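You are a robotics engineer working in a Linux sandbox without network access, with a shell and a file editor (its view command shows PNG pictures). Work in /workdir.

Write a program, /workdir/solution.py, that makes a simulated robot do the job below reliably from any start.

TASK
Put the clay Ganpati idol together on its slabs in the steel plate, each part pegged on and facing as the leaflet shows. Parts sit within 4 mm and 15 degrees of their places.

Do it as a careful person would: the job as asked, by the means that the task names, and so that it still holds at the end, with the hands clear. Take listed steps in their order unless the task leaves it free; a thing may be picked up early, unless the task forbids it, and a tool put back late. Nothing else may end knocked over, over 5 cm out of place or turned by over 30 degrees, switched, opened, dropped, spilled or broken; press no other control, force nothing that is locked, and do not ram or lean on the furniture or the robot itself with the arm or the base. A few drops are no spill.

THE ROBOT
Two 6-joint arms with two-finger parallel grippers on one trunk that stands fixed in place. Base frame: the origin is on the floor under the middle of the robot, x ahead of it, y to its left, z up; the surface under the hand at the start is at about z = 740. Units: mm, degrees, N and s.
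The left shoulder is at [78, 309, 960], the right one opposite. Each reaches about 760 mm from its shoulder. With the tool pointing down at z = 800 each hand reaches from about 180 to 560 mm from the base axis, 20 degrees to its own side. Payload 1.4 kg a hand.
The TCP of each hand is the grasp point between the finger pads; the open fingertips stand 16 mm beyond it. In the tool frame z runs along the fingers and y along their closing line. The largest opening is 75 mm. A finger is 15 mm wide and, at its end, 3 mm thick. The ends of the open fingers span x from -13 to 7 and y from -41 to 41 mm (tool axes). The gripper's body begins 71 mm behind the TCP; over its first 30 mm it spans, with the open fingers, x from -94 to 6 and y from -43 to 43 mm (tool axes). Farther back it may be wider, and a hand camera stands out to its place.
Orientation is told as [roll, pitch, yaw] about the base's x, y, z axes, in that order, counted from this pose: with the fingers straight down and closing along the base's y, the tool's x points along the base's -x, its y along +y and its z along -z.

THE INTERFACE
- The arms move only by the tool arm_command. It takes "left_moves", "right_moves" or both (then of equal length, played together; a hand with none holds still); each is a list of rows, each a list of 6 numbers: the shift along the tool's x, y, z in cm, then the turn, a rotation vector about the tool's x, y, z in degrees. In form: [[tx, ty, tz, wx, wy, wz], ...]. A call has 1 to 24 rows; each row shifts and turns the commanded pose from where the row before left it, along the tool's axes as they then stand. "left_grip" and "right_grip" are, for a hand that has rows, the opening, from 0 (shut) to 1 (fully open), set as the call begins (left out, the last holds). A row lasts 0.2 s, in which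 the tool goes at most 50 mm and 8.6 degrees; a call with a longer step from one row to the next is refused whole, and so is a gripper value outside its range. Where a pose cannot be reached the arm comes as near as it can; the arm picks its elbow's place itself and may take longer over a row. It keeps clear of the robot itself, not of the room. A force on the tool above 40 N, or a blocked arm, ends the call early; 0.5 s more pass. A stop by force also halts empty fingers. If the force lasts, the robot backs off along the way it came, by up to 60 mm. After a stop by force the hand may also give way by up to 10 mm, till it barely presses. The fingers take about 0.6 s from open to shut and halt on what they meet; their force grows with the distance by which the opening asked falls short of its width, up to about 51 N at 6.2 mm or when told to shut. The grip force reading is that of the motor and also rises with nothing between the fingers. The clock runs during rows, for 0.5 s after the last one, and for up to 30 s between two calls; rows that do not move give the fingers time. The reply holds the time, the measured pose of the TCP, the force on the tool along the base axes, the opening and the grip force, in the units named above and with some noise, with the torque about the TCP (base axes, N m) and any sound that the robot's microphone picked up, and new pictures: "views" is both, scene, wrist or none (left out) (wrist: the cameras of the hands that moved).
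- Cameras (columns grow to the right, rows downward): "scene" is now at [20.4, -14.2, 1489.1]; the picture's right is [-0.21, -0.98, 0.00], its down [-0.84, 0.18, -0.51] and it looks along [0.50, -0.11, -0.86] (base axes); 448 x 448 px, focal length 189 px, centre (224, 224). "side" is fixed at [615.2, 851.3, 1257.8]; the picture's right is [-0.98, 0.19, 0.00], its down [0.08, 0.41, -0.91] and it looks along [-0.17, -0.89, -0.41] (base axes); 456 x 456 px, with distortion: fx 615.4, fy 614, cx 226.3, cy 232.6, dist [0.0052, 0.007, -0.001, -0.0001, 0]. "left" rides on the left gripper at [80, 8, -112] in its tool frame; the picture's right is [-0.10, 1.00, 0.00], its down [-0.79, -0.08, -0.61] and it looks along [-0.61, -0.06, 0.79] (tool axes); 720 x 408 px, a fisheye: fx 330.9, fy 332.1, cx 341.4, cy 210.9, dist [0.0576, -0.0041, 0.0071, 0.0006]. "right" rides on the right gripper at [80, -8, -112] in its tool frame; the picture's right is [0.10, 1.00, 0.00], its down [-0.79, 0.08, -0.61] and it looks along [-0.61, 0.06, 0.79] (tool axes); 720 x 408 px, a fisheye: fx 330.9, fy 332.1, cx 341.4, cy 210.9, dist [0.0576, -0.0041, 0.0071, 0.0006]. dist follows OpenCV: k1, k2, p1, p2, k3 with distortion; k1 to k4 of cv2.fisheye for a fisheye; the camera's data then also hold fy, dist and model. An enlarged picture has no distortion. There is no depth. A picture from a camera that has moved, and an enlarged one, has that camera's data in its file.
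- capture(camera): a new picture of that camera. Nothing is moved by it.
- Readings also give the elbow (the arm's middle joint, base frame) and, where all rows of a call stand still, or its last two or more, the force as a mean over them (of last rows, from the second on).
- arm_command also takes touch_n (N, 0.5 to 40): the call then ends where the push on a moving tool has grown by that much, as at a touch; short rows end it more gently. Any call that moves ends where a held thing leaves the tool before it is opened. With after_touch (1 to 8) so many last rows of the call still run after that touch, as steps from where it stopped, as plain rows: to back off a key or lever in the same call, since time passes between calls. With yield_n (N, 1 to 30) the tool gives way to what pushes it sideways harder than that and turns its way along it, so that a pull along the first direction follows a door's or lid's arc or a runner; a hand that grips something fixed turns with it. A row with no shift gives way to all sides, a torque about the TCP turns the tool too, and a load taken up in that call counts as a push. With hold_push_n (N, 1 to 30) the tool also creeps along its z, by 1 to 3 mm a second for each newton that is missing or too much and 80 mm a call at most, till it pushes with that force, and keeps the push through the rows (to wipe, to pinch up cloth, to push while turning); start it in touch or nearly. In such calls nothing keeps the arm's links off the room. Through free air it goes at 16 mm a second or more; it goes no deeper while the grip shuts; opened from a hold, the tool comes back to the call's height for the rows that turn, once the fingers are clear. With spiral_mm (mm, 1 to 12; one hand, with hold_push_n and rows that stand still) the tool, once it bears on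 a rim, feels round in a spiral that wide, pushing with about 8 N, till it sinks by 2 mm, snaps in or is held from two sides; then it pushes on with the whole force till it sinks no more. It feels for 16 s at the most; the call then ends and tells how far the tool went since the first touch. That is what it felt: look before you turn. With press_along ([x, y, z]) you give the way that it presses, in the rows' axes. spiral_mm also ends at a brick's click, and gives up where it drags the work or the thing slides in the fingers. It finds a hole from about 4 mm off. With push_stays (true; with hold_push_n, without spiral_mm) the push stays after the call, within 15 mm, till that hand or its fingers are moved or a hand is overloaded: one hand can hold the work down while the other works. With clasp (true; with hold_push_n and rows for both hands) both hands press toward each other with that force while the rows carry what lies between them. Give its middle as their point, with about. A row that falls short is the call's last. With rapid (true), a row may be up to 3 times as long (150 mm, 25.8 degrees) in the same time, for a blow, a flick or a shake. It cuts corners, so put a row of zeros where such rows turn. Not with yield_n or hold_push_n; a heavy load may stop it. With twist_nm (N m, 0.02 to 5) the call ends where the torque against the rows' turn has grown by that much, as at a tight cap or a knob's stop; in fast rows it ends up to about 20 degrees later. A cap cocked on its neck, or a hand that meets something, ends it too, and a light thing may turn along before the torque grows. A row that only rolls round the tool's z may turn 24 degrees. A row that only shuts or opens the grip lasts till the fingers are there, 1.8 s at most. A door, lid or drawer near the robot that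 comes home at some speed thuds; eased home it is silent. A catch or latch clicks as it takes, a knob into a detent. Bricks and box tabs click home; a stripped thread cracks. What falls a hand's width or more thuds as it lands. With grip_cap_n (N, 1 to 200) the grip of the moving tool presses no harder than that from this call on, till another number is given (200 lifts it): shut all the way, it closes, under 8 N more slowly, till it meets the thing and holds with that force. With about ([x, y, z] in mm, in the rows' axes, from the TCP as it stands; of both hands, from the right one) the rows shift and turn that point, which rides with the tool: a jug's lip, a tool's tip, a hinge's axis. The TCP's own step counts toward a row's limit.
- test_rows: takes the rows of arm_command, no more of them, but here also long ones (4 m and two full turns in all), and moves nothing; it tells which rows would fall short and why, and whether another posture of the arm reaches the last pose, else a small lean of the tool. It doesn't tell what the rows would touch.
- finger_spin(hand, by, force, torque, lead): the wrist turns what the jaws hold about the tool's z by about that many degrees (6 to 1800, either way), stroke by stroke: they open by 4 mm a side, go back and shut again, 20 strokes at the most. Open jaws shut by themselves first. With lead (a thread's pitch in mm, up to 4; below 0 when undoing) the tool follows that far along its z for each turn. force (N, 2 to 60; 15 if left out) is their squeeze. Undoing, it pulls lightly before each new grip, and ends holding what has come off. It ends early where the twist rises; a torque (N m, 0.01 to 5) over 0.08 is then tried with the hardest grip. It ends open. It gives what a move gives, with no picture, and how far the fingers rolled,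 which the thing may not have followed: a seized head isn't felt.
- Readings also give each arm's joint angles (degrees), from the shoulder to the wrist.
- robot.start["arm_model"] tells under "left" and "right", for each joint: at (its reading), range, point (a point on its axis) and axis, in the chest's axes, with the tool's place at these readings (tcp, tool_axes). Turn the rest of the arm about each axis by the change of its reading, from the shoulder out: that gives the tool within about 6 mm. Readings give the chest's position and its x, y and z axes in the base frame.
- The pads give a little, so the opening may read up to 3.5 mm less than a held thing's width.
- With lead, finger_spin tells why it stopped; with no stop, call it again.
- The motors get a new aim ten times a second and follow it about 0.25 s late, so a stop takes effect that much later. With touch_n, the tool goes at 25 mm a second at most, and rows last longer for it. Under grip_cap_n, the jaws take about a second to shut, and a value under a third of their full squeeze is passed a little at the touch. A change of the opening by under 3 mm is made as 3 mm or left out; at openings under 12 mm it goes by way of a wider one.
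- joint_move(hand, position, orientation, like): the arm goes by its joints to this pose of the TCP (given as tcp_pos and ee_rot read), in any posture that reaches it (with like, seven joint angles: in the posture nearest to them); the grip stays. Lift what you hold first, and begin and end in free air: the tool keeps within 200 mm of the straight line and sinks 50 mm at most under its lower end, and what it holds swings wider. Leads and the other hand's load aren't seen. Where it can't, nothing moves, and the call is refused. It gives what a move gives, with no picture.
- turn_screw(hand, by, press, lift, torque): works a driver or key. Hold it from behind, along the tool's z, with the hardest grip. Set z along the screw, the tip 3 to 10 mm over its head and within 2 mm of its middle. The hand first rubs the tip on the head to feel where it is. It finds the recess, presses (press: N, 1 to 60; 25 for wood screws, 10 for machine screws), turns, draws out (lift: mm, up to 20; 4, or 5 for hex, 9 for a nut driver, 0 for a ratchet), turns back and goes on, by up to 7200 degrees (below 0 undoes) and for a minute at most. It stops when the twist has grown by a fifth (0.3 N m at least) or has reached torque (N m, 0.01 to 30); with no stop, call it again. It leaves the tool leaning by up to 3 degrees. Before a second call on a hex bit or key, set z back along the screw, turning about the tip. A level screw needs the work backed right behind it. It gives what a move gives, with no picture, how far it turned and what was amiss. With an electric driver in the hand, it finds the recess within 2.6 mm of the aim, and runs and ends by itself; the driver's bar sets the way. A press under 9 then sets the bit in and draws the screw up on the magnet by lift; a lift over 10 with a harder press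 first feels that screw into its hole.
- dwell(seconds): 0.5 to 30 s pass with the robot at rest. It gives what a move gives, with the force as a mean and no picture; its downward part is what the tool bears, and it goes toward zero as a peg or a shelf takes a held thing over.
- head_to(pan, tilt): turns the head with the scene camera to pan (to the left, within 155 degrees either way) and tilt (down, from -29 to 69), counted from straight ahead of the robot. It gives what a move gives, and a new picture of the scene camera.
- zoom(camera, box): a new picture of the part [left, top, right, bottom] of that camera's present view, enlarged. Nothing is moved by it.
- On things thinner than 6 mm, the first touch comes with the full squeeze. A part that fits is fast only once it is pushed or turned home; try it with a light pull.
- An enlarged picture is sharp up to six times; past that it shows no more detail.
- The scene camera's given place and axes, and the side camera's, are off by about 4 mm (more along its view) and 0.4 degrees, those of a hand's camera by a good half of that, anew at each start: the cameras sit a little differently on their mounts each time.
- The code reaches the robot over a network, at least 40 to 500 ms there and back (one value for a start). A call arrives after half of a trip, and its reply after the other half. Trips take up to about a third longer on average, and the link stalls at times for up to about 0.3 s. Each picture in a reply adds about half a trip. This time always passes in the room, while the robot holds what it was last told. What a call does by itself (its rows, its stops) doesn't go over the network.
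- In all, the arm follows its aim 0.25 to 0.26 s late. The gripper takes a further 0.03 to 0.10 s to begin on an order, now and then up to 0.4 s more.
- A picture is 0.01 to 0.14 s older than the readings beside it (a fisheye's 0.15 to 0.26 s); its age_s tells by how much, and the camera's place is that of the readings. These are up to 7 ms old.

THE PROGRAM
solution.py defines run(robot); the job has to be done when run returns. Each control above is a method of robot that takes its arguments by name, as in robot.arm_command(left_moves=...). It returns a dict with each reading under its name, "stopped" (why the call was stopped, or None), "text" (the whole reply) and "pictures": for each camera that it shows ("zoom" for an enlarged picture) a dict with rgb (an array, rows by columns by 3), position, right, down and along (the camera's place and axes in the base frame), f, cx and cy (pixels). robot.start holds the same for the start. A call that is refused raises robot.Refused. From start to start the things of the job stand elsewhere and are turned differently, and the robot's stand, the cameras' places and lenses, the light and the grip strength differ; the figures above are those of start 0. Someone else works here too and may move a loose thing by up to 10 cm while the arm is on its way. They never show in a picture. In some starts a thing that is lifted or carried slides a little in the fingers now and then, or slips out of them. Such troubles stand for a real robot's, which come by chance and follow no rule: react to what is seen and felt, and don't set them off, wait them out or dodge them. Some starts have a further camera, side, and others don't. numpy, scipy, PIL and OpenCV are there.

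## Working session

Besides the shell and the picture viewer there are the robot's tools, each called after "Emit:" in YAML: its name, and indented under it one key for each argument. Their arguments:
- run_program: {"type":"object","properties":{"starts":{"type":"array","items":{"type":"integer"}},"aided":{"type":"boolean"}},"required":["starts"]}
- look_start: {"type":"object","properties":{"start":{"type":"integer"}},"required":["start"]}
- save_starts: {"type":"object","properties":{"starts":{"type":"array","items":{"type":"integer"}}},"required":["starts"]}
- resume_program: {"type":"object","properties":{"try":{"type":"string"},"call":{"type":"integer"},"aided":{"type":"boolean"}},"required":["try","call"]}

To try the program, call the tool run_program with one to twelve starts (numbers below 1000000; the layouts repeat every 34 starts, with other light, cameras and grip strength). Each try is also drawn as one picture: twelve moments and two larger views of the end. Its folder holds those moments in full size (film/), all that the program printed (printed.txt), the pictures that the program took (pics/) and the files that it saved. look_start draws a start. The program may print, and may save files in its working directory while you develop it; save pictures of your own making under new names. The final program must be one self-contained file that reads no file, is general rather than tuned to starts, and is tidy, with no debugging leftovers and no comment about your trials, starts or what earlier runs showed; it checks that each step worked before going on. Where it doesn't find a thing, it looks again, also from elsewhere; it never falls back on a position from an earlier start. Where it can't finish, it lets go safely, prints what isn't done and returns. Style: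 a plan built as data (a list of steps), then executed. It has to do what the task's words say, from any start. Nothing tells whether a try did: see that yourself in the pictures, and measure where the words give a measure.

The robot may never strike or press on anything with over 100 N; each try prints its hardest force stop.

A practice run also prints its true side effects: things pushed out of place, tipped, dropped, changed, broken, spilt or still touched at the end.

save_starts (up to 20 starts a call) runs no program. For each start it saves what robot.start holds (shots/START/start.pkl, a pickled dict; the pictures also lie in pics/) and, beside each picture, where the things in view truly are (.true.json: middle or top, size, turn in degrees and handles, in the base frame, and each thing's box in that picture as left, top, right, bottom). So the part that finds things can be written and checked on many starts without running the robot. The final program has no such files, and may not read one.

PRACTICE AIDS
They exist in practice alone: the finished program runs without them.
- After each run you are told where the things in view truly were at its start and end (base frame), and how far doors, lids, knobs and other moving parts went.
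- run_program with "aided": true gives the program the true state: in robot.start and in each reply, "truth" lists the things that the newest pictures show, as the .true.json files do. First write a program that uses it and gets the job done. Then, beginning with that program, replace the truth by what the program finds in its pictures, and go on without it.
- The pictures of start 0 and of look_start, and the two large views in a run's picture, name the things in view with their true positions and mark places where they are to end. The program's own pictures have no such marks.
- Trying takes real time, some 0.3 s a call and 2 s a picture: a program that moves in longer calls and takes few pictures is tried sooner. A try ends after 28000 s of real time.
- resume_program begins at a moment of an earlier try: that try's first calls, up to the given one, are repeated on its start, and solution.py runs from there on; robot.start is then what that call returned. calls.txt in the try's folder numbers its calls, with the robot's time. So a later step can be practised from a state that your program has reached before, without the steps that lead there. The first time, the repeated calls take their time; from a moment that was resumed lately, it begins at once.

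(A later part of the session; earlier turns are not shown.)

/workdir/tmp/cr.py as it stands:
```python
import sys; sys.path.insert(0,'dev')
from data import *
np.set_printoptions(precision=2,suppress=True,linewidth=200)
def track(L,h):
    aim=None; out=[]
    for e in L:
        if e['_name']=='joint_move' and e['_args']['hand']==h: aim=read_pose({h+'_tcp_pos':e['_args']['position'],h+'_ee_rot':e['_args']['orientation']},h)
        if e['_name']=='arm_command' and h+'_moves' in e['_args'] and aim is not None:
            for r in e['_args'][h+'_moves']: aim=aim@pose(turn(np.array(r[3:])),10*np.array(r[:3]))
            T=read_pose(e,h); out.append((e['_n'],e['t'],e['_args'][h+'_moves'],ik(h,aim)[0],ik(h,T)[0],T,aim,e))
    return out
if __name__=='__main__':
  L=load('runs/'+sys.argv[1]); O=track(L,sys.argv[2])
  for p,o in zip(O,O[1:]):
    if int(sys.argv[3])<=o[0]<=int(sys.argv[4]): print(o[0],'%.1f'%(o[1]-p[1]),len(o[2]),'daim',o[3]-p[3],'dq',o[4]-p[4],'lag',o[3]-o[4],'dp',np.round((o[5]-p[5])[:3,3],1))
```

```bash
cd /workdir && cat src/54_grasps.py src/62_routes.py dev/devrun.py mk.py
```

```text
# ======================================================================== ways to hold a part

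STAND_OFF = 50.0
TO_TAKE, TO_LEAVE = 12.0, 7.0
ON_THE_PAD = np.array([[1, 0, 1], [1, 0, 7], [1, 0, 11], [1, 0, 13.5], [5, 0, 12]])
FINGER_CORNERS = np.array([[7, 2, 16, 0], [-4, 2, 16, 0], [7, 22, -55, 0], [-47, 13, -29, 0], [-90, 20, -55, 0.0]])
WRIST_CORES = np.array([[-80, 30, -74, 14], [-80, -30, -74, 14], [-8, 30, -74, 14], [-8, -30, -74, 14], [88, 0, -122, 16],
                        *WRIST_MOTORS])


@functools.cache
def pinches(kind):
    """Pairs of spots on a part's skin that flat pads can squeeze, with the line of each squeeze and its cost."""
    solid = kind.solid
    random = np.random.default_rng(0)
    starts, normals = np.split(random.choice(np.c_[solid.points, solid.normals], 16000), 2, 1)
    lines = normals + random.normal(0, 0.1, normals.shape)
    lines[abs(lines[:, 2]) < 0.12, 2] = 0
    lines = unit(lines)
    ends = starts - 2 * lines
    for _ in range(24):
        ends += solid.distance(ends)[:, None] * lines
    across = bearing(*np.meshgrid(np.arange(0, 180, 6), np.arange(-75, 76, 15))).reshape(-1, 3)
    upper = starts[starts[:, 2] > starts[:, 2].min() + 5]
    extremes = np.array([upper[[(upper @ line).argmax(), (upper @ line).argmin()]] for line in across])
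    skews = np.r_[angle(normals, lines) + angle(solid.slope(ends), -lines), 1.5 * angle(extremes[:, 0] - extremes[:, 1], across)]
    spots, lines = np.r_[np.stack([starts, ends], 1), extremes][skews < 28], np.r_[lines, across][skews < 28]
    skews = skews[skews < 28]
    middles, widths = spots.mean(1), np.einsum('ij,ij->i', spots[:, 0] - spots[:, 1], lines)
    ring = 2.2 * bearing(np.arange(0, 360, 45), 0) @ np.swapaxes(frame(lines, [1, 0.3, 0.2]), 1, 2)
    sharp = solid.distance(spots[:, :, None] + ring[:, None]).max(2)
    weight = solid.low + np.argwhere(solid.grid < 0).mean(0) * solid.step
    lever = abs(np.einsum('ij,ij->i', kind.hole - middles, np.cross(lines, kind.way_in)))
    costs = ((skews / 12) ** 2 + (norm(np.cross(weight - middles, lines)) / (6 + solid.radius / 3)) ** 2
             + (lever / 14) ** 2 + 2 * np.minimum(sharp.max(1), 1) ** 2 + 5 * (widths < 6.5) * (kind is not EAR))
    good = (widths > 4) & (widths < 63) & (sharp.min(1) < 1)
    return spots[good], lines[good], widths[good], costs[good]


def spread_pinches(kind, up, worst):
    """The best pinch of each neighbourhood; those come first that are level as the part lies or as it will stand."""
    spots, lines, widths, costs = pinches(kind)
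    turns, middles = rot(Z, np.arange(kind.alike) * 360 / kind.alike), spots.mean(1)
    ranks = np.where(costs < worst, costs + np.minimum(12 * abs(lines @ np.c_[Z, up]).min(1), 2.5), np.inf)
    while np.isfinite(ranks.min()):
        k = ranks.argmin()
        yield spots[k], lines[k], widths[k], costs[k]
        for R in turns:
            near = norm(middles - R @ middles[k]) < 2 + kind.solid.radius / (4 if abs(lines[k, 2]) > 0.8 or kind is HALO else 8)
            ranks[near & (abs(lines @ R @ lines[k]) > 0.96)] = np.inf


def grasps_of(kind, up, far):
    """Poses of a part in the tool's axes in which the fingers can take it, with the width and the cost of each.

    up is the way up in the part's axes as it lies. For a part that lies far off, they are the ones at a long slant."""
    swing, flip = (a.ravel() for a in np.meshgrid(np.r_[-62:-39:2, 40:63:2] if far else np.arange(0, 360, 12), [0, 180]))
    in_tool = pose((rot(Z, flip) @ rot(Y, swing))[:, None], ON_THE_PAD[2:] if far else ON_THE_PAD).reshape(-1, 4, 4)
    skin, found = thinned(kind.solid.points, 2500), []
    for spots, line, width, cost in spread_pinches(kind, up, 30 if far else 10):
        if far and abs(line @ up) > 0.4:
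            continue
        to_pinch = inv(pose(frame(line, -up if abs(line @ up) < 0.9 else up[[1, 2, 0]])[:, [1, 2, 0]], spots.mean(0)))
        points, (x, _, z) = apply(to_pinch, skin), apply(in_tool @ to_pinch, spots).T
        fits = ((x < 5.5) & (z < 14.5) & (z - x < 18)).all(0)
        edges = (z.max(0) / 10) ** 4 + (np.maximum(x.max(0), 0) / 4.4) ** 4
        fits &= WRIST.solid.distance(apply(in_tool, points[:150])).min(1) > 9
        points = apply(in_tool, points[abs(points[:, 1]) > width / 2 - 1][:300])
        for spare, least in ((3, 0.5), (TO_TAKE, 2.5)):
            fits &= FINGER.solid.distance(mirror(points, Y) - Y * (width + spare) / 2).min(1, initial=9) > least
        found += [(G @ to_pinch, width, cost + edge) for G, edge in zip(in_tool[fits], edges[fits])]
    return found


def alike_poses(kind, T, most=ROUND):
    """The poses (alike, ..., 4, 4) in which a part looks as it does at T."""
    count = min(kind.alike, most)
    return np.array([T @ pose(rot(Z, 360 * k / count)) for k in range(count)])


def backed(tools, distance):
    return tools @ pose(p=-np.multiply.outer(distance, Z))


def crowding(gaps):
    """What it costs to come so near to something with the fingers."""
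    return np.where(gaps > 0.3, 9 / (np.clip(gaps, 0, 8) + 1) - 1, np.inf)


class Visits:
    """What it costs an arm to take or leave a part with its tool at each pose of a table; a column's rows are choices.

    The empty hand comes or goes along its fingers, opened by spare; the loaded one by lift. Costs are first told by
    reach and posture alone; check() adds what the nearness of obstacles costs, which may be undercut by grace."""

    def __init__(self, arm, tools, widths, costs, spare, lift, obstacles, grace=0.0):
        self.arm, self.tools, self.spare, self.lift, self.obstacles = arm, tools, spare, lift, obstacles
        self.widths, self.grace = np.broadcast_to(widths, tools.shape[:2]), grace
        self.cost, self.checked = np.full(tools.shape[:2], np.inf), np.zeros(tools.shape[:2], bool)
        near = (norm(tools[..., :3, 3] - SHOULDER[arm.hand]) < 780) & (tools[..., 2, 3] - 100 * tools[..., 2, 2] > TABLE)
        for cells in np.array_split(np.argwhere(near), 1 + near.sum() // 4000):
            T = tools[tuple(cells.T)]
            margin = arm.solve(np.array([T, shifted(T, lift), backed(T, STAND_OFF)]))[1].min(0)
            cells, T, margin = (a[margin > 2.5 - grace] for a in (cells, T, margin))
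            corners = FINGER_CORNERS + np.multiply.outer(self.widths[tuple(cells.T)] + spare, [[0, 0.5, 0, 0]])
            clear = np.min([clearance(obstacles, carried(T, balls), 1)
                            for balls in (corners, corners * [1, -1, 1, 1], WRIST_CORES)], 0) > 0.9 - grace
            posture = 6 / np.maximum(margin, 1) + (angle(T[:, :3, 2], -Z) / 60) ** 2 + 3 * T[:, 2, 1] ** 2
            self.cost[tuple(cells.T)] = np.where(clear, posture, np.inf)
        self.cost += costs

    def check(self, rows, columns):
        new = ~self.checked[rows, columns] & np.isfinite(self.cost[rows, columns])
        self.checked[rows, columns] = True
        rows, columns = rows[new], columns[new]
        for spare, back, lift in ((1, 0, 0), (0, 0, 0), (1, 18, 0), (0, 0, 0.4), (1, STAND_OFF, 0), (0, 0, 1)):
            q = self.arm.solve(shifted(backed(self.tools[rows, columns], back), lift * self.lift))[0]
            gaps = self.arm.leeway(q, self.widths[rows, columns] + spare * self.spare, self.obstacles)
            self.cost[rows, columns] += np.where(self.arm.allowed(q), crowding(gaps + self.grace) / 4, np.inf)
            clear = np.isfinite(self.cost[rows, columns])
            rows, columns = rows[clear], columns[clear]

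    def best(self, column):
        return self.tools[self.cost[:, column].argmin(), column]


def cheapest(visits, count=1, costs=0.0):
    """The columns that cost least for all visits together, and their costs."""
    for _ in range(40):
        total = costs + sum(visit.cost.min(0) for visit in visits)
        order = np.argsort(total)[:np.isfinite(total).sum()]
        known = np.all([visit.checked[visit.cost[:, order].argmin(0), order] for visit in visits], 0)
        if known[:count].all():
            break
        for visit in visits:
            rows = np.argsort(visit.cost[:, order[~known][:32]], 0)[:1 + 32 // (~known).sum()]
            visit.check(rows.ravel(), np.resize(order[~known][:32], rows.size))
    return order[known][:count], total[order[known][:count]]


def varied(visits, grasps, costs, count):
    """The cheapest of the grasps for a visit, leaving out those that are much like a cheaper one; and their costs."""
    costs, chosen, totals = costs.copy(), [], []
    places = inv(grasps)[:, :3, 3]
    while len(chosen) < count and len((batch := cheapest([visits], 30, costs))[0]):
        for k, total in zip(*batch):
            if np.isfinite(costs[k]):
                chosen, totals = chosen + [k], totals + [total]
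                costs[(np.einsum('ijk,jk', grasps[:, :3, :3], grasps[k, :3, :3]) > 2.9) & (norm(places - places[k]) < 10)] = np.inf
    return np.array(chosen, int), np.array(totals)

# ======================================================================== how a part gets to its place

LIFT = 45 * Z
EASY = 7.0


@dataclass
class Route:
    """What to do with a part held in one of some grasps: 'seat' it, 'rest' it or 'pass' it on, with the tool at a pose.

    To pass it, the other hand takes it in the grasp given by onward, at a width."""
    cost: float
    grasp: int
    action: str
    tool: np.ndarray
    onward: np.ndarray = None
    width: float = 0.0


class Planner:
    """Weighs the ways to bring a piece to the seat of a step: at once, by way of the table, or from hand to hand.

    With keep_off, the piece is only to be put aside, clear of those bodies."""

    def __init__(self, arms, room, step, piece, keep_off=None):
        self.arms, self.room, self.piece, self.kind, self.keep_off = arms, room, piece, step.kind, keep_off
        self.lying, self.obstacles, self.detour, self.finals = piece.T, room.obstacles(piece), 2.0, {}
        grasps = grasps_of(step.kind, piece.T[2, :3], False)
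        if min(norm((piece.centre - shoulder)[:2]) for shoulder in SHOULDER.values()) > 570:
            grasps += grasps_of(step.kind, piece.T[2, :3], True)
        self.grasps, self.widths, self.costs = map(np.array, zip(*grasps))
        self.seats = alike_poses(step.kind, room.seat(step))[:, None]
        self.way_out = -(step.length + 25) * room.seat(step)[:3, :3] @ step.kind.way_in
        self.placings = {arm: self.visits(arm, self.seats, TO_LEAVE, self.way_out, self.obstacles) for arm in arms}

    def visits(self, arm, poses, spare, lift, obstacles):
        return Visits(arm, poses @ inv(self.grasps), self.widths, 0, spare, lift, obstacles)

    def picks(self, arm, obstacles):
        return self.visits(arm, alike_poses(self.kind, self.piece.T)[:, None], TO_TAKE, LIFT, obstacles)

    def final_grasps(self, arm):
        if arm not in self.finals:
            self.finals[arm] = varied(self.placings[arm], self.grasps, self.costs, 70)
        return self.finals[arm]

    def first_grasp(self):
        """The arm that is to take the piece where it lies, the piece's pose in its tool and the width there, or None."""
        picks = {arm: self.picks(arm, self.obstacles) for arm in self.arms}
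        options = [(cost, arm, grasp) for arm in self.arms if self.keep_off is None
                   for grasp, cost in zip(*cheapest([picks[arm], self.placings[arm]], 1, self.costs))]
        log('direct', [(round(cost, 1), arm.hand) for cost, arm, _ in options])  # dev
        if min((cost for cost, _, _ in options), default=np.inf) > EASY + self.detour:
            for arm in self.arms:
                chosen, costs = varied(picks[arm], self.grasps, self.costs, 70)
                routes = self.detours(arm, self.grasps[chosen], self.widths[chosen], costs) if len(chosen) else []
                options += [(route.cost, arm, chosen[route.grasp]) for route in routes]
                log('detours', arm.hand, len(chosen), [(round(route.cost, 1), route.action) for route in routes])  # dev
        if options:
            _, arm, grasp = min(options, key=lambda option: option[0])
            return arm, inv(picks[arm].best(grasp)) @ self.piece.T, self.widths[grasp]
        return None

    def hindrance(self):
        """The loose part that keeps the hands from this piece, and the bodies of the arm that would take it; or None."""
        near = [other for other in self.room.loose if 0 < norm(other.centre - self.piece.centre) < 280]
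        for arm in self.arms:
            picks = self.picks(arm, self.room.obstacles(self.piece, *near))
            options = []
            for grasp, cost in zip(*cheapest([picks], 20, self.costs)):
                q = arm.solve(backed(picks.best(grasp), np.array([0, 18, STAND_OFF])))[0]
                blocking = [other for other in near if arm.leeway(q, self.widths[grasp] + TO_TAKE, [other]).min() < 1]
                if blocking:
                    options.append((cost + 10 * len(blocking), blocking[0], arm.obstacles(picks.best(grasp))))
            if options:
                return min(options, key=lambda option: option[0])[1:]
        return None

    def onward(self, arm):
        """The best route for the piece as the arm holds it."""
        G, width = arm.load.T[None], np.array([arm.gap + 1.5])
        placing = Visits(arm, self.seats @ inv(G), width, 0, TO_LEAVE, self.way_out, self.obstacles, 1.5)
        routes = [Route(cost, 0, 'seat', placing.best(0)) for cost in cheapest([placing])[1] if self.keep_off is None]
        if not routes or routes[0].cost > EASY + self.detour:
            routes += self.detours(arm, G, width, np.zeros(1), 1.5)
        log('onward', [(round(route.cost, 1), route.action) for route in routes])  # dev
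        return min(routes, key=lambda route: route.cost, default=None)

    def detours(self, arm, grasps, widths, costs, grace=0.0):
        routes = list(self.by_table(arm, grasps, widths, costs, grace))
        return routes + list(self.by_hand(arm, grasps, widths, costs, grace) if self.keep_off is None else [])

    def rests(self):
        """Poses in which the piece can be left at the free spots: upright, or as it lay."""
        solid, boards, yaws = self.kind.solid, self.room.boards, rot(Z, np.arange(0, 360, 30))
        axes = [] if self.kind is TRUNK else list(yaws[:max(12 // self.kind.alike, 1)])
        if self.lying[2, 2] < 0.75 or self.kind is TRUNK:
            axes += list(yaws @ self.lying[:3, :3])
        rests = np.reshape([set_down(self.kind, pose(R, spot - R @ solid.centre), boards)
                            for spot in self.room.free_spots(self.piece, self.keep_off or []) for R in axes], (-1, 4, 4))
        balls = carried(rests, balls_round(solid, 6))
        standing = [*self.room.furniture, self.room.rim, *self.room.pieces(self.piece), *(self.keep_off or [])]
        return rests[(clearance(standing, balls) > 8) & (np.ptp(level_at(boards, balls[..., :3]), axis=1) == 0)]

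    def by_table(self, arm, grasps, widths, costs, grace):
        """Routes to a rest from which an arm can seat the piece, and at a high cost one to any rest."""
        def visits(arm, grasps, widths, costs, turns):
            tools = turns[:, None] @ inv(grasps)[:, None]
            return Visits(arm, tools.reshape(-1, len(rests), 4, 4), np.tile(widths, len(turns))[:, None],
                          np.tile(costs, len(turns))[:, None], TO_TAKE, LIFT, self.obstacles, grace)

        rests = self.rests()
        if len(rests):
            upright, turns = rests[:, 2, 2] > 0.99, alike_poses(self.kind, rests, 12)
            leave = visits(arm, grasps, widths, costs, np.where(upright[:, None, None], turns, rests))
            base = self.detour + 6.0 * (upright & (self.kind in (EAR, HALO)))
            options = [cheapest([leave], 1, base + 30 + abs(rests[:, 1, 3]) / 50)]
            for taker in self.arms:
                chosen, onward = (a[:240 // (2 + len(turns))] for a in self.final_grasps(taker))
                if len(chosen):
                    options.append(cheapest([leave, visits(taker, self.grasps[chosen], self.widths[chosen], onward, turns)],
                                            1, base))
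            for columns, totals in options:
                for k, cost in zip(columns, totals):
                    yield Route(cost, leave.cost[:, k].argmin() % len(grasps), 'rest', leave.best(k))

    def by_hand(self, giver, grasps, widths, costs, grace):
        chosen, onward = self.final_grasps(giver.other)
        others, other_widths = self.grasps[chosen], self.widths[chosen]
        total = self.detour + 2 + costs[:, None] + onward
        total[angle(grasps[:, None, 2, :3], others[:, 2, :3]) < 70] = np.inf
        taker = np.concatenate([carried(inv(others), balls) for balls in
                                (finger_balls(other_widths), finger_balls(other_widths + TO_TAKE), wrist_balls(False))], 1)
        for row, G, width in zip(total, grasps, widths):
            apart = np.flatnonzero(np.isfinite(row))
            gaps = clearance(hand_bodies(inv(G), width) + hand_bodies(inv(G), width + TO_TAKE)[1:], taker[apart], 10)
            row[apart] += crowding(gaps - 2 + grace)
        for _ in range(12):
            if not np.isfinite(total).any():
                break
            i, j = np.unravel_index(total.argmin(), total.shape)
            for cost, tool in self.meetings(giver, grasps[i], others[j]):
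                yield Route(total[i, j] + cost, i, 'pass', tool, others[j], other_widths[j])
                return
            total[np.outer(angle(grasps[:, 2, :3], grasps[i, 2, :3]) < 20, angle(others[:, 2, :3], others[j, 2, :3]) < 20)] = np.inf

    def meetings(self, giver, grasp, other):
        """Poses of the giver's tool at which the other hand can take the piece, with their costs; the best first."""
        places = RANDOM.uniform((self.room.base[0, 3] - 140, -200, 850), (520, 220, 960), (5000, 3))
        poses = pose(Rotation.random(len(places), RANDOM).as_matrix(), places)
        tools = {giver: poses @ inv(grasp), giver.other: poses @ inv(other)}
        margin = np.min([arm.solve(backed(T, back))[1] for arm, T in tools.items() for back in (0, STAND_OFF)], 0)
        costs = 12 / np.maximum(margin, 1) + (norm((places - self.room.base[:3, 3])[:, :2]) < 170) + (places[:, 2] - 850) / 200
        for k in np.argsort(costs + 100 * (margin < 6))[:min((margin >= 6).sum(), 25)]:
            postures = {arm: arm.solve(backed(T[k], np.array([0, STAND_OFF])))[0] for arm, T in tools.items()}
            if all(arm.allowed(q).all() and arm.leeway(q, 50, self.obstacles + arm.other.obstacles(tools[arm.other][k])[:1],
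                                                       False).min() > 8 for arm, q in postures.items()):
                yield costs[k], tools[giver][k]
"""Development wrapper: logs calls, keeps pictures of the fits, saves and restores the job's state."""
import sys,os,pickle,time,traceback; sys.path.insert(0,'/workdir/dev')
import numpy as np, cv2
np.set_printoptions(precision=1,suppress=True,linewidth=220)
def kname(L,solid):
    for n in 'SLABS BOLSTER BELLY RIGHT_LEG LEFT_LEG CHEST BLESSING_ARM OPEN_ARM HEAD TRUNK EAR CROWN MOUSE MODAK HALO FINGER WRIST'.split():
        if getattr(L,n).__dict__.get('solid') is solid: return n
def pv(L,v): return dict(jpg=cv2.imencode('.jpg',v.rgb,[cv2.IMWRITE_JPEG_QUALITY,96,cv2.IMWRITE_JPEG_SAMPLING_FACTOR,cv2.IMWRITE_JPEG_SAMPLING_FACTOR_444])[1],T=v.T,f=v.f,c=v.c,hand=v.hand,hidden=[(kname(L,b.solid),b.T) for b in v.hidden_by])
def pp(L,p): return p and (kname(L,p.solid),p.T,p.share,p.sure)
def up(L,t):
    if t is None: return None
    p=L.Piece(getattr(L,t[0]),t[1],t[2]); p.sure=t[3]; return p
def dump(L,job):
    r=job.room
    return dict(boards=[(b.T,b.half) for b in r.boards],furniture=[(b.T,b.half) for b in r.furniture],loose=[pp(L,p) for p in r.loose],seated={n:pp(L,p) for n,p in r.seated.items()},
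        arms=[dict(errors=a.model.errors,mount=a.model.nominal_mount,lens=a.lens,aim=a.aim,known=a.aim_known,load=pp(L,a.load),barred=a.barred,motors=a.motors,gap=a.gap) if 0 else
              dict(errors=a.model.errors,mount=a.model.nominal_mount,lens=(a.lens.f,a.lens.c,a.lens.fisheye),aim=a.aim,known=a.aim_known,load=pp(L,a.load),barred=a.barred,motors=a.motors,gap=a.gap) for a in job.rig.arms],
        scene_error=job.scout.scene_error,inspected=list(job.scout.inspected))
def restore(L,job,d):
    r=L.Room(np.eye(4),[L.Box(*b) for b in d['boards']],[L.Box(*b) for b in d['furniture']]); r.loose=[up(L,t) for t in d['loose']]; r.seated={n:up(L,t) for n,t in d['seated'].items()}; job.rig.room=r
    for a,s in zip(job.rig.arms,d['arms']):
        a.model.nominal_mount=s['mount']; a.model.set(s['errors']); a.lens=L.View(np.zeros((408,720,3),np.uint8),np.eye(4),*s['lens']); a.aim,a.aim_known,a.load,a.barred,a.motors,a.gap=s['aim'],s['known'],up(L,s['load']),s['barred'],s['motors'],s['gap']
    job.scout.scene_error,job.scout.inspected=d['scene_error'],d['inspected']
class Rec:
    def __init__(s,robot,L):
        s.r=robot; s.L=L; s.start=robot.start; s.Refused=robot.Refused; s.n=0; s.last=robot.start; s.f=open('log.pkl','ab'); s.rec('start',{},robot.start); L.DEV.say=s.say; L.DEV.keep=s.keep
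    def put(s,e): pickle.dump(e,s.f); s.f.flush()
    def rec(s,name,args,r):
        e={k:v for k,v in r.items() if k!='pictures' and (k!='text' or r.get('stopped') or name=='test_rows' or 'sound' in v or 'reach' in v)}; e.update(_name=name,_args=args,_n=s.n,pictures={k:{**p,'rgb':None} for k,p in r.get('pictures',{}).items()}); s.put(e)
    def say(s,*a):
        with open('say.txt','a') as f: print(s.n,'t%.0f'%s.last.get('t',0),*(round(float(x),2) if isinstance(x,float) else x for x in a),file=f)
    def keep(s,what,*a):
        L=s.L; e=dict(_name=what,_n=s.n,t=s.last.get('t'))
        if what=='creep': e.update(v=a)
        elif what=='state': e.update(state=dump(L,a[0]),step=a[1].name); s.say('STATE',a[1].name,'cpu %.0f'%time.process_time())
        elif what=='plan': e.update(view=pv(L,a[0]),loose=[pp(L,p) for p in a[1].loose])
        elif what=='confirm': e.update(shots=[dict(view=pv(L,v),things={'p':pp(L,a[0])[:2]},blockers=[(kname(L,b.solid),b.T) for b in a[2]],matches={}) for v in L.close_ups(a[0],a[1])],share=a[0].share)
        else: e.update(shots=[dict(view=pv(L,sh.view),T0=sh.picture.T,things={(n if isinstance(n,str) else 'p'):(kname(L,so),L.end_of(ch)) for n,(so,ch) in sh.things.items()},
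             blockers=[(kname(L,b.solid),b.T) for b in sh.blockers if b not in sh.picture.hidden_by],matches={(n if isinstance(n,str) else 'p'):m for n,m in sh.matches.items()}) for sh in a[0]])
        s.put(e)
    def __getattr__(s,name):
        def f(**a):
            try: r=getattr(s.r,name)(**a)
            except s.Refused as e: s.say('REFUSED',name,str(e)[:200]); raise
            s.n+=1
            if 't' in r and 'left_tcp_pos' in r: s.last=r
            if r.get('stopped'): s.say('STOPPED',r['stopped'][:160])
            s.rec(name,a,r); return r
        return f
def main(robot,L,steps=99,state=None):
    r=Rec(robot,L)
    try:
        if state:
            folder,n=state; E=[]
            with open(folder+'/log.pkl','rb') as f:
                while not (E and E[-1]['_name']=='state' and E[-1]['_n']>=n): E.append(pickle.load(f))
            r.start={**robot.start,'pictures':pickle.load(open('/workdir/shots/0/start.pkl','rb'))['pictures']}
            L.Job.prepare=lambda job:restore(L,job,E[-1]['state'])
        del L.PLAN[99:]
        go=L.Job.carry_out; done=[]
        def limited(job,step):
            if step.name in job.room.seated: return
            if len(done)>=steps or os.path.exists('/workdir/STOP'): raise SystemExit
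            done.append(step); go(job,step)
        L.Job.carry_out=limited
        L.run(r)
    except SystemExit: pass
    except Exception: r.say(traceback.format_exc()); print(traceback.format_exc()[-600:])
    r.say('END cpu %.0f'%time.process_time())
"""python mk.py [steps] [folder call]: builds a development solution.py with a frozen copy of the library."""
import sys,os,shutil,time
os.system('python /workdir/build.py'); name='lib_%d'%(time.time()%1e6); os.makedirs('/workdir/dev/frozen',exist_ok=True); shutil.copy('/workdir/dev/lib.py',f'/workdir/dev/frozen/{name}.py')
steps=int(sys.argv[1]) if len(sys.argv)>1 else 99; state=('/workdir/'+sys.argv[2],int(sys.argv[3])) if len(sys.argv)>3 else None
open('/workdir/solution.py','w').write(f"import sys; sys.path[:0]=['/workdir/dev','/workdir/dev/frozen']\nimport {name} as L, devrun\ndef run(robot): devrun.main(robot,L,{steps},{state})\n")
```

```bash
cd /workdir && cat src/72_looking.py src/46_fit.py
```

```text
# ======================================================================== finding out where things are

NEIGHBOURHOOD = 95.0


class Scout:
    """Keeps the room up to date with the cameras."""

    def __init__(self, rig):
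        self.rig, self.robot, self.scene_error, self.inspected = rig, rig.robot, np.eye(4), []

    @property
    def room(self):
        return self.rig.room

    def overview(self, pan=-10, tilt=58):
        """The table as the scene camera shows it with the empty arms out of the way."""
        for arm in self.rig.arms:
            self.rig.step_aside(arm)
        whole = View.of(self.robot.head_to(pan=pan, tilt=tilt)['pictures']['scene'])
        uv = whole.project([(x, y, TABLE) for x in range(180, 860, 20) for y in range(-760, 560, 20)])
        tiles, side = [], 75
        for top in np.arange(uv[:, 1].min(), uv[:, 1].max() - 12, 62):
            u = uv[(uv[:, 1] >= top) & (uv[:, 1] < top + side), 0]
            for left in np.linspace(u.min(), u.max() - side, int(np.ceil((np.ptp(u) - side) / 64)) + 1):
                corner = np.clip([left, top], 0, len(whole.rgb) - side).astype(int)
                reply = self.robot.zoom(camera='scene', box=[*corner.tolist(), *(corner + side).tolist()])
                tiles.append(View.of(reply['pictures']['zoom']))
        plan = mosaic(tiles, whole, (150, -800), (930, 620))
        plan.T = self.scene_error @ plan.T
        return plan

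    def survey(self):
        """Finds the slabs, the furniture and the parts roughly, from above."""
        for pan, tilt in ((-10, 58), (-22, 52), (2, 62)):
            plan = self.overview(pan, tilt)
            base = find_base(plan)
            if base is not None:
                break
        else:
            raise Trouble('the slabs are not to be seen')
        self.scene_error = pose(p=(base[:3, 3] - plan.eye) * (TABLE - base[2, 3]) / (base[2, 3] - plan.eye[2]))
        plan.T, base = self.scene_error @ plan.T, self.scene_error @ base
        self.rig.room, self.rig.doubt = Room(base, *find_furniture(plan, base)), 18
        self.guess(plan, False)

    def guess(self, plan, in_plate):
        """Puts what an overview shows in the place of earlier guesses."""
        room = self.room
        room.loose = [piece for piece in room.loose if piece.sure and plan.clay[silhouette(piece, plan)].mean() > 0.3]
        room.loose += recognise(plan, self.missing(), room.pieces(), room.levels,
                                lambda at: room.on_table(at) and (in_plate or norm((at - room.base[:3, 3])[:2]) > 150))
        keep('plan', plan, room)  # dev

    def missing(self):
        """The kinds of the parts that are neither seated, nor held, nor surely found."""
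        kinds = [step.kind for step in PLAN if step.name not in self.room.seated]
        for piece in [arm.load for arm in self.rig.arms if arm.load] + [piece for piece in self.room.loose if piece.sure]:
            if piece.kind in kinds:
                kinds.remove(piece.kind)
        return kinds

    def calibrate(self):
        """Learns the arms' errors from the pegs of the bare slabs, seen in many postures."""
        rig, base, sightings = self.rig, self.room.base, []
        for arm in rig.arms:
            visited, seen = [arm.q], 0
            while seen < 10 and len(visited) < 20:
                rig.visit(arm, rig.vantages(arm, apply(base, BASE_PEGS), (200, 400), (25, 88),
                                            lambda ways, q: -cdist(q, visited).min(1) / 20))
                visited.append(arm.q)
                view = arm.look(base[:3, 3] + 25 * Z, 130)
                match = match_base_pegs(view, base, 50)
                if match:
                    sightings.append(Sighting(view, arm.posture, *match))
                    seen += 1
            rig.step_aside(arm)
        models = {arm.hand: arm.model for arm in rig.arms}
        misses = calibrate(sightings, models, base)[1] if sightings else []
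        sightings = [sighting for sighting, miss in zip(sightings, misses) if miss < 2.5]
        if min(sum(sighting.view.hand == hand for sighting in sightings) for hand in HANDS) < 5:
            raise Trouble('the pegs on the slabs do not show well enough')
        found, misses = calibrate(sightings, models, base)
        log('calibrated', misses, (found - base)[:3, 3])  # dev
        self.room.move(found @ inv(base))
        self.scene_error, rig.doubt = found @ inv(base) @ self.scene_error, 0

    def take_vantage(self, arm, centre, pieces, earlier):
        """Brings a camera to see a place or the pieces there from another side than earlier pictures did."""
        def dislike(ways, _):
            return 8 * np.maximum(ways @ sides.T - 0.4, 0).max(1, initial=0) + 3 * (ways[:, 2] - 0.75) ** 2

        sides = np.reshape([unit(view.eye - centre) for view in earlier], (-1, 3))
        points = centre + 15 * np.r_[bearing(np.arange(0, 360, 90), 0), [Z]]
        if norm((arm.other.tool[:3, 3] - centre)[:2]) < 260:
            self.rig.step_aside(arm.other)
        self.rig.visit(arm, self.rig.vantages(arm, points, (220, 340), (20, 85), dislike, pieces))

    def inspect(self, centre, pieces=()):
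        """Looks at a place closely and brings the loose parts there up to date; gives those, and the pictures."""
        def near(at, radius=0.0):
            return (norm((at - centre)[:2]) < NEIGHBOURHOOD + 0.3 * radius and room.on_table(at)
                    and all(view.shows(view.project(at), 0.5 * radius * view.scale(at)) for view in views))

        arm = min((arm for arm in self.rig.arms if not arm.load), key=lambda arm: norm(centre - SHOULDER[arm.hand]))
        room, views = self.room, []
        for _ in range(2):
            self.take_vantage(arm, centre, pieces, views)
            views.append(arm.look(centre, 135))
        expected = [piece for piece in room.loose if piece in pieces or near(piece.centre, piece.radius)]
        found = [piece for piece in sorted(expected, key=lambda piece: -piece.share) if self.confirm(piece, views)]
        unseated = [step.kind for step in PLAN if step.name not in room.seated]
        for view in views:
            for piece in recognise(view.facing(centre, 135, 1.6), unseated, room.pieces(), room.levels, near):
                expected.append(piece)
                room.loose.append(piece)
                if self.confirm(piece, views):
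                    found.append(piece)
                    alike = [other for other in room.loose if other.sure and other.kind is piece.kind]
                    for other in alike if len(alike) > unseated.count(piece.kind) else []:
                        other.sure = other in found
        for piece in expected:
            if piece not in found and min(unexplained(view, room.pieces())[silhouette(piece, view, 1)].mean()
                                          for view in close_ups(piece, views)) > 0.3:
                room.loose.append(piece)
        self.inspected.append(centre)
        return found, views

    def confirm(self, piece, views):
        """Makes sure of a loose piece from close pictures, or strikes it off."""
        known = self.room.pieces(piece)
        seen = tested([piece], close_ups(piece, views), known)[0] if piece.sure else piece
        if not piece.sure or seen.share < piece.share - 0.12:
            seen = identify(piece, views, known, self.room.levels)
        log('seen', piece.kind.shape.__name__, piece.sure, round(seen.share, 2), seen.centre - piece.centre)  # dev
        keep('confirm', seen, views, known)  # dev
        piece.sure = seen.share > 0.62
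        if piece.sure:
            piece.T, piece.share = seen.T, seen.share
        else:
            self.room.loose.remove(piece)
        return piece.sure

    def find(self, kind, seat):
        """The loose part of a kind that lies nearest to a seat, as close pictures have just shown it, and those."""
        looked = []
        for search in (list, self.look_over, self.unseen_places):
            places = search()
            while True:
                likely = sorted((piece for piece in self.room.loose if piece.kind is kind
                                 and all(norm(piece.centre - centre) > 25 for centre in looked)),
                                key=lambda piece: norm(piece.centre - seat) - 300 * piece.sure)[:1]
                if not likely and not places:
                    break
                centre = likely[0].centre if likely else places.pop(0)
                looked += [centre] * len(likely)
                try:
                    found, views = self.inspect(centre, likely)
                except OutOfReach:
                    continue
                for piece in found:
                    if piece.kind is kind and (piece in likely or norm(piece.centre - centre) < 25):
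                        return piece, views
        raise Trouble('it is nowhere to be seen')

    def look_over(self):
        """Renews the guesses from a new overview; gives their places."""
        self.guess(self.overview(), True)
        return [piece.centre for piece in sorted(self.room.loose, key=lambda piece: piece.share) if not piece.sure]

    def unseen_places(self):
        """Places all over the table: first those on the boards that no close picture has covered."""
        room = self.room
        places = np.array([(room.base[0, 3] + ahead, y, BOARD) for ahead in range(-190, 280, 115) for y in range(-690, 500, 115)])
        places = places[room.on_table(places)]
        ranks = np.min([np.maximum(board.distance(places), 0) for board in room.levels], 0)
        ranks += 300 * (norm(places - room.base[:3, 3]) < 150) + 300 * (cdist(places, [*self.inspected, Z]).min(1) < 50)
        return list(places[np.argsort(ranks)])
# ======================================================================== fitting solids to pictures

class Play:
    """An unknown small motion in a chain of poses: turns (degrees) and shifts (mm), each with its spread."""

    def __init__(self, turns, shifts):
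        self.spread = np.r_[np.broadcast_to(turns, 3), np.broadcast_to(shifts, 3)] + 1e-3
        self.x = np.zeros(6)


def loosely(T, pivot, turns, shifts):
    """The chain of a pose that has play about a point."""
    return pose(p=pivot), Play(turns, shifts), shifted(T, -np.asarray(pivot))


def resolve(chain):
    """The pose at a chain's end, and its plays with their frames."""
    T, plays = np.eye(4), []
    for link in chain:
        if isinstance(link, Play):
            plays.append((link, T @ pose(p=link.x[3:])))
            link = nudge(link.x)
        T = T @ link
    return T, plays


def end_of(chain):
    return resolve(chain)[0]


class Shot:
    """A picture, the chain that moves its camera, things to fit (name: solid, chain) and bodies that only hide them."""

    def __init__(self, view, camera, things, blockers=()):
        self.maps, self.picture = view.maps, view
        self.camera, self.things, self.blockers = camera or (view.T,), things, [*blockers, *view.hidden_by]
        self.rims, self.matches = {}, {}

    @property
    def view(self):
        return self.picture.at(end_of(self.camera))

    def trace(self, spacing):
        """Finds the things' outlines that should show, in their own axes."""
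        view, self.rims = self.view, {}
        bodies = {name: Body(solid, end_of(chain)) for name, (solid, chain) in self.things.items()}
        for name, body in bodies.items():
            if view.shows(view.project(body.centre), -1.3 * body.solid.radius * view.scale(body.centre)):
                points, normals = body.rim(view.eye, [*bodies.values(), *self.blockers], spacing, view)
                if len(points) > 3:
                    self.rims[name] = apply(inv(body.T), points), normals @ body.T[:3, :3]

    def traced(self, name):
        """A thing's outline as it stands now: points, normals, their pixels, and the normals in pixels."""
        view, T = self.view, end_of(self.things[name][1])
        points, normals = apply(T, self.rims[name][0]), self.rims[name][1] @ T[:3, :3].T
        uv = view.project(points)
        return points, normals, uv, view.project(points + normals) - uv


def fit(shots, reaches=(3, 2, 1.3, 0.9), spacing=1.2):
    """Moves all plays till the outlines lie on the pictures' edges, which are sought within each reach in turn.

    Each outline may also swell a little, so that the look of a thing's size says little about its distance."""
    chains = [chain for shot in shots for chain in (shot.camera, *(chain for _, chain in shot.things.values()))]
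    plays = list(dict.fromkeys(link for chain in chains for link in chain if isinstance(link, Play)))
    columns = {play: slice(6 * k, 6 * k + 6) for k, play in enumerate(plays)}
    outlines = [(shot, name) for shot in shots for name in shot.things]
    swelling = {outline: 6 * len(plays) + k for k, outline in enumerate(outlines)}
    stiffness = np.r_[np.concatenate([play.spread for play in plays]), np.full(len(outlines), 0.2)] ** -2
    for k, reach in enumerate(reaches):
        slopes, misses, weights = [np.zeros((0, len(stiffness)))], [[]], [[]]
        for shot in shots:
            if k % 2 == 0:
                shot.trace(spacing)
            shot.matches = {}
            for name in shot.rims:
                points, normals, uv, across = shot.traced(name)
                miss, strength = nearest_edges(shot.picture, uv, across, reach)
                slope = np.zeros((len(points), len(stiffness)))
                slope[:, swelling[shot, name]] = 1
                for sign, chain in ((1, shot.things[name][1]), (-1, shot.camera)):
                    for play, F in resolve(chain)[1]:
                        lever = np.radians(np.cross(points - F[:3, 3], normals))
                        slope[:, columns[play]] += sign * np.c_[lever @ F[:3, :3], normals @ F[:3, :3]]
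                agrees = np.minimum(2 * strength, 1) * np.exp(-(miss / 0.9) ** 4)
                shot.matches[name] = spacing * np.array([agrees.sum(), len(points)])
                slopes.append(slope)
                misses.append(miss)
                weights.append(strength * spacing / (1 + spacing * strength.sum() / 250))
        J, miss, weight = map(np.concatenate, (slopes, misses, weights))
        x, step = np.concatenate([*(play.x for play in plays), np.zeros(len(outlines))]), np.zeros(len(stiffness))
        for scale in np.array([0.8, 0.5, 0.35]) * reach:
            weighted = J.T * (weight / 4 / (scale ** 2 + (miss - J @ step) ** 2))
            step = np.linalg.solve(weighted @ J + np.diag(stiffness), weighted @ miss - stiffness * x)
        for play in plays:
            play.x = play.x + step[columns[play]]


def agreement(shots, name):
    """The share of a thing's outline that the pictures bear out, and the length of outline that they should show."""
    found, length = sum((shot.matches.get(name, 0) for shot in shots), np.zeros(2))
    return found / max(length, 1), length


def slide(shots, play, reach):
    """Tries shifts of a play up to reach (mm along each axis) and keeps the one that suits the pictures best."""
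    fine = max(np.max(reach) / 6, 1.0)
    shifts = np.stack(np.meshgrid(*(fine * np.arange(-n, n + 1) for n in np.rint(np.broadcast_to(reach, 3) / fine))), -1)
    shifts = shifts.reshape(-1, 3)
    worth = -3 * norm(shifts / np.maximum(reach, 1)) ** 2
    for shot in shots:
        shot.trace(3.0)
        blurred = None
        for name in shot.rims:
            moved = [F for link, F in resolve(shot.things[name][1])[1] if link is play]
            seen_from = [F for link, F in resolve(shot.camera)[1] if link is play]
            if len(moved) != len(seen_from):
                points, _, _, across = shot.traced(name)
                if blurred is None:
                    blur = 0.55 * fine * norm(across).mean()
                    blurred = np.sqrt(cv2.GaussianBlur(shot.picture.edges, (0, 0), blur) * np.hypot(1, blur / 1.5))
                by = shifts @ (moved[0] if moved else -seen_from[0])[:3, :3].T
                worth += 3 * np.einsum('ijk,jk->i', sample(blurred, shot.view.project(points + by[:, None])),
                                       facings(across))
    play.x[3:] += shifts[worth.argmax()]


# ======================================================================== searching a picture for a solid

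CELLS = 13


@functools.cache
def silhouettes(solid):
    """A solid seen from all sides: its axes in the camera's, and its outline's points, normals, length and area."""
    sides = np.arange(190) + 0.5
    axes, points, normals, lengths, areas = [], [], [], [], []
    spacing = solid.radius / 16
    for way in bearing(137.508 * sides, np.degrees(np.arcsin(2 * sides / len(sides) - 1))):
        R = frame(way, Z)
        rim, facing = solid.rim(solid.centre - 500 * way, spacing)
        rim = (rim - solid.centre) @ R
        rim = rim[:, :2] * 500 / (500 + rim[:, 2:])
        chosen = np.linspace(0, len(rim) - 1, 40).astype(int)
        axes.append(R.T)
        points.append(rim[chosen])
        normals.append((facing[chosen] @ R)[:, :2])
        lengths.append(len(rim) * spacing)
        areas.append(len(np.unique(np.rint(solid.points @ R[:, :2] / 1.2) @ [1, 1009])) * 1.44)
    rolls = rot(Z, np.arange(0, 360, 15))
    flat = np.swapaxes(rolls[:, None, :2, :2], -1, -2)
    return ((rolls[:, None] @ axes).reshape(-1, 3, 3), np.float32(points @ flat).reshape(-1, 40, 2),
            np.float32(normals @ flat).reshape(-1, 40, 2), np.tile(lengths, len(rolls)), np.tile(areas, len(rolls)))


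def likenesses(solid, view, scale, region, areas):
    """How well the solid's outlines of an area within two bounds suit a region: worth, axes and best pixel of each."""
    axes, points, normals, lengths, area = silhouettes(solid)
    wanted = (area > areas[0]) & (area < areas[1])
    if not wanted.any():
        return np.zeros(0), axes[:0], np.zeros((0, 2))
    cell, side = solid.radius / CELLS, 2 * CELLS + 3
    size = tuple(np.rint(np.array(region.shape[::-1]) / scale / cell).astype(int))
    near = cv2.dilate(np.uint8(region), None, iterations=int(2 * scale) + 1)
    edges = cv2.resize(view.edges * near[..., None], size, interpolation=cv2.INTER_AREA)
    edges = np.sqrt(np.minimum(cv2.GaussianBlur(edges, (0, 0), 0.7) * cell * scale * 0.8, 1))
    inside = cv2.resize(np.float32(region), size, interpolation=cv2.INTER_AREA)
    fill = cv2.GaussianBlur(inside, (0, 0), CELLS / 2, borderType=cv2.BORDER_CONSTANT)
    rows, columns = np.nonzero(fill > 0.72 * fill.max())
    windows = np.lib.stride_tricks.sliding_window_view(np.pad(edges, [(CELLS + 1,) * 2] * 2 + [(0, 0)]), (side,) * 2, (0, 1))
    u, v = np.moveaxis(np.rint(points[wanted] / cell).astype(int) + CELLS + 1, -1, 0)
    channel = np.where(normals[wanted] > 0, [0, 1], [2, 3])
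    probes = sparse.csr_matrix((abs(normals[wanted]).ravel(), (channel * side ** 2 + (v * side + u)[..., None]).ravel(),
                                80 * np.arange(len(u) + 1)), (len(u), 4 * side ** 2))
    answers = probes @ np.ascontiguousarray(windows[rows, columns].reshape(len(rows), -1).T) / 40
    best = answers.argmax(1)
    return ((answers.max(1) - 0.3) * lengths[wanted], view.T[:3, :3] @ axes[wanted],
            (np.c_[columns[best], rows[best]] + 0.5) * region.shape[::-1] / size)
```

```bash
cd /workdir && cat solution.py; cat tmp/cr7.py; cat tmp/cr3.py
```

```text
import sys; sys.path.insert(0,'/workdir/dev')
from lib import *
import pickle
D=np.array([.14,.42,.28,.2,.23,.25])
#      step rows still ff gain dither
MODES=[(2,1,0,0,.75,0),(2,1,0,1,0,0),(2,1,1,1,.3,0),(2,4,0,1,.3,0),(2,5,0,0,.3,1),(4,2,0,1,.3,0),(2,5,0,0,.5,2),(2,3,0,1,.5,3)]
def run(robot):
    A=[Arm(robot,h) for h in HANDS]; g=np.random.default_rng(int(abs(robot.start['left_tcp_pos'][0])*10)); out=[]
    for a in A: a.recover_aim()
    def both(aims,still):
        k={}
        for a,S in zip(A,aims): rows,a.aim=rows_to(a.aim,S); k[a.hand+'_moves']=rows+[STILL]*still
        r=robot.arm_command(**k)
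        for a in A: a.note(r)
    for rep in range(3):
      tools=[]
      for a in A:
        while True:
            T=pose(rot(bearing(g.uniform(0,360),0),g.uniform(0,45))@rot(Z,g.uniform(-180,180))@DOWN,(g.uniform(400,600),SIDE[a.hand]*g.uniform(190,330),g.uniform(960,980)))
            q,m=a.solve(np.array([T,shifted(T,40*Z),backed(T,30)]))
            if m.min()>5 and q[:,2].min()>[50,65,80][rep] and q[0,2]<[65,85,120][rep] and (fk(a.hand,joint_line(a.q,q[1]))[:,2,3]>935).all() and a.allowed(joint_line(a.q,q[1])).all(): break
        a.follow(joint_line(a.q,q[1])); tools.append(T)
      for mi in g.permutation(len(MODES)):
        step,n,still,ff,gain,dith=MODES[mi]
        for a,T in zip(A,tools): a.follow(joint_line(a.q,a.solve(shifted(T,[*g.normal(0,4,2),40]))[0]))
        both([[between(a.aim,fk(a.hand,a.model.motors(a.solve(shifted(T,22*Z))[0])),s) for s in(.5,.9,1)] for a,T in zip(A,tools)],1)
        bias=np.zeros((2,6))
        for phase,S in(('down',np.arange(22-step,3,-step)),('back',np.arange(step,13,step))):
            if phase=='back': tools0=[a.tool for a in A]
            for k,s in enumerate(S):
                aims=[]; goals=[]
                for i,(a,T) in enumerate(zip(A,tools)):
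                    way=-Z if phase=='down' else -tools0[i][:3,2]; G=shifted(T,s*Z) if phase=='down' else shifted(tools0[i],s*way)
                    q=a.solve(G)[0]; v=a.solve(shifted(G,10*way))[0]-q; m=a.model.motors(q)+bias[i]+ff*D*np.tanh(v/D*1.5); m0=ik(a.hand,a.aim)[0]
                    if dith==0: Q=np.linspace(m0,m,n+1)[1:]
                    elif dith==1: Q=m+np.outer([1.5,-1.1,.7,-.35,0],D*np.sign(v))
                    elif dith==2: Q=m+np.outer([2,-1.5,1,-.5,0],D*[1,1,-1,1,1,1]*np.sign(v[1]))
                    else: Q=m0+np.outer([.9,.98,1],m-m0)
                    aims.append(fk(a.hand,Q)); goals.append((G,way))
                both(aims,still)
                for i,(a,(G,way)) in enumerate(zip(A,goals)):
                    e=(a.tool-G)[:3,3]; miss=a.solve(G)[0]-a.q; bias[i]+=gain*miss
                    out.append((rep,mi,phase,k,i,e@way,e-(e@way)*way,miss,a.lag,a.q,a.reply['t']))
    pickle.dump(out,open('out.pkl','wb'))
from cr import *
import glob
O=[(f,*o) for f in sorted(glob.glob('runs/'+sys.argv[1]+'*/out.pkl')) for o in pickle.load(open(f,'rb'))]
for mi in sorted({o[2] for o in O}):
    s='%d'%mi
    for rep in range(3):
        d=[o for o in O if o[2]==mi and o[1]==rep and o[3]=='down' and o[4]>=(3 if mi!=5 else 2)]; b=[o for o in O if o[2]==mi and o[1]==rep and o[3]=='back']
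        s+=' | down lat %.2f (max %.1f) along %.2f; back lat %.2f (max %.1f)'%(np.sqrt(np.mean([o[7]@o[7] for o in d])),max(norm(o[7]) for o in d),np.std([o[6] for o in d]),np.sqrt(np.mean([o[7]@o[7] for o in b])),max(norm(o[7]) for o in b))
    print(s)
for mi in (1,4):
  for f in sorted({o[0] for o in O})[:2]:
    print(mi,[ (np.round(o[7][:2],1).tolist(),round(float(o[6]),1)) for o in O if o[0]==f and o[2]==mi and o[1]==1 and o[3]=='down' and o[5]==0])
from cr import *
import glob
for d in sorted(glob.glob('runs/'+sys.argv[1]+'*')):
  L=load(d); E=[e for e in L if e['_name'] in('creep','observe','state')]; line=[]; on=0
  for e in E:
    if e['_name']=='creep': l,a,p,f=e['v']; line.append('%.1f/%.1f'%(l,norm(a))+('(p%.0f)'%p if p>2.5 else ''))
    else:
        if on and line: print(d[-7:],e['_n'],' '.join(line))
        line=[]; on=e['_name']=='observe'
```

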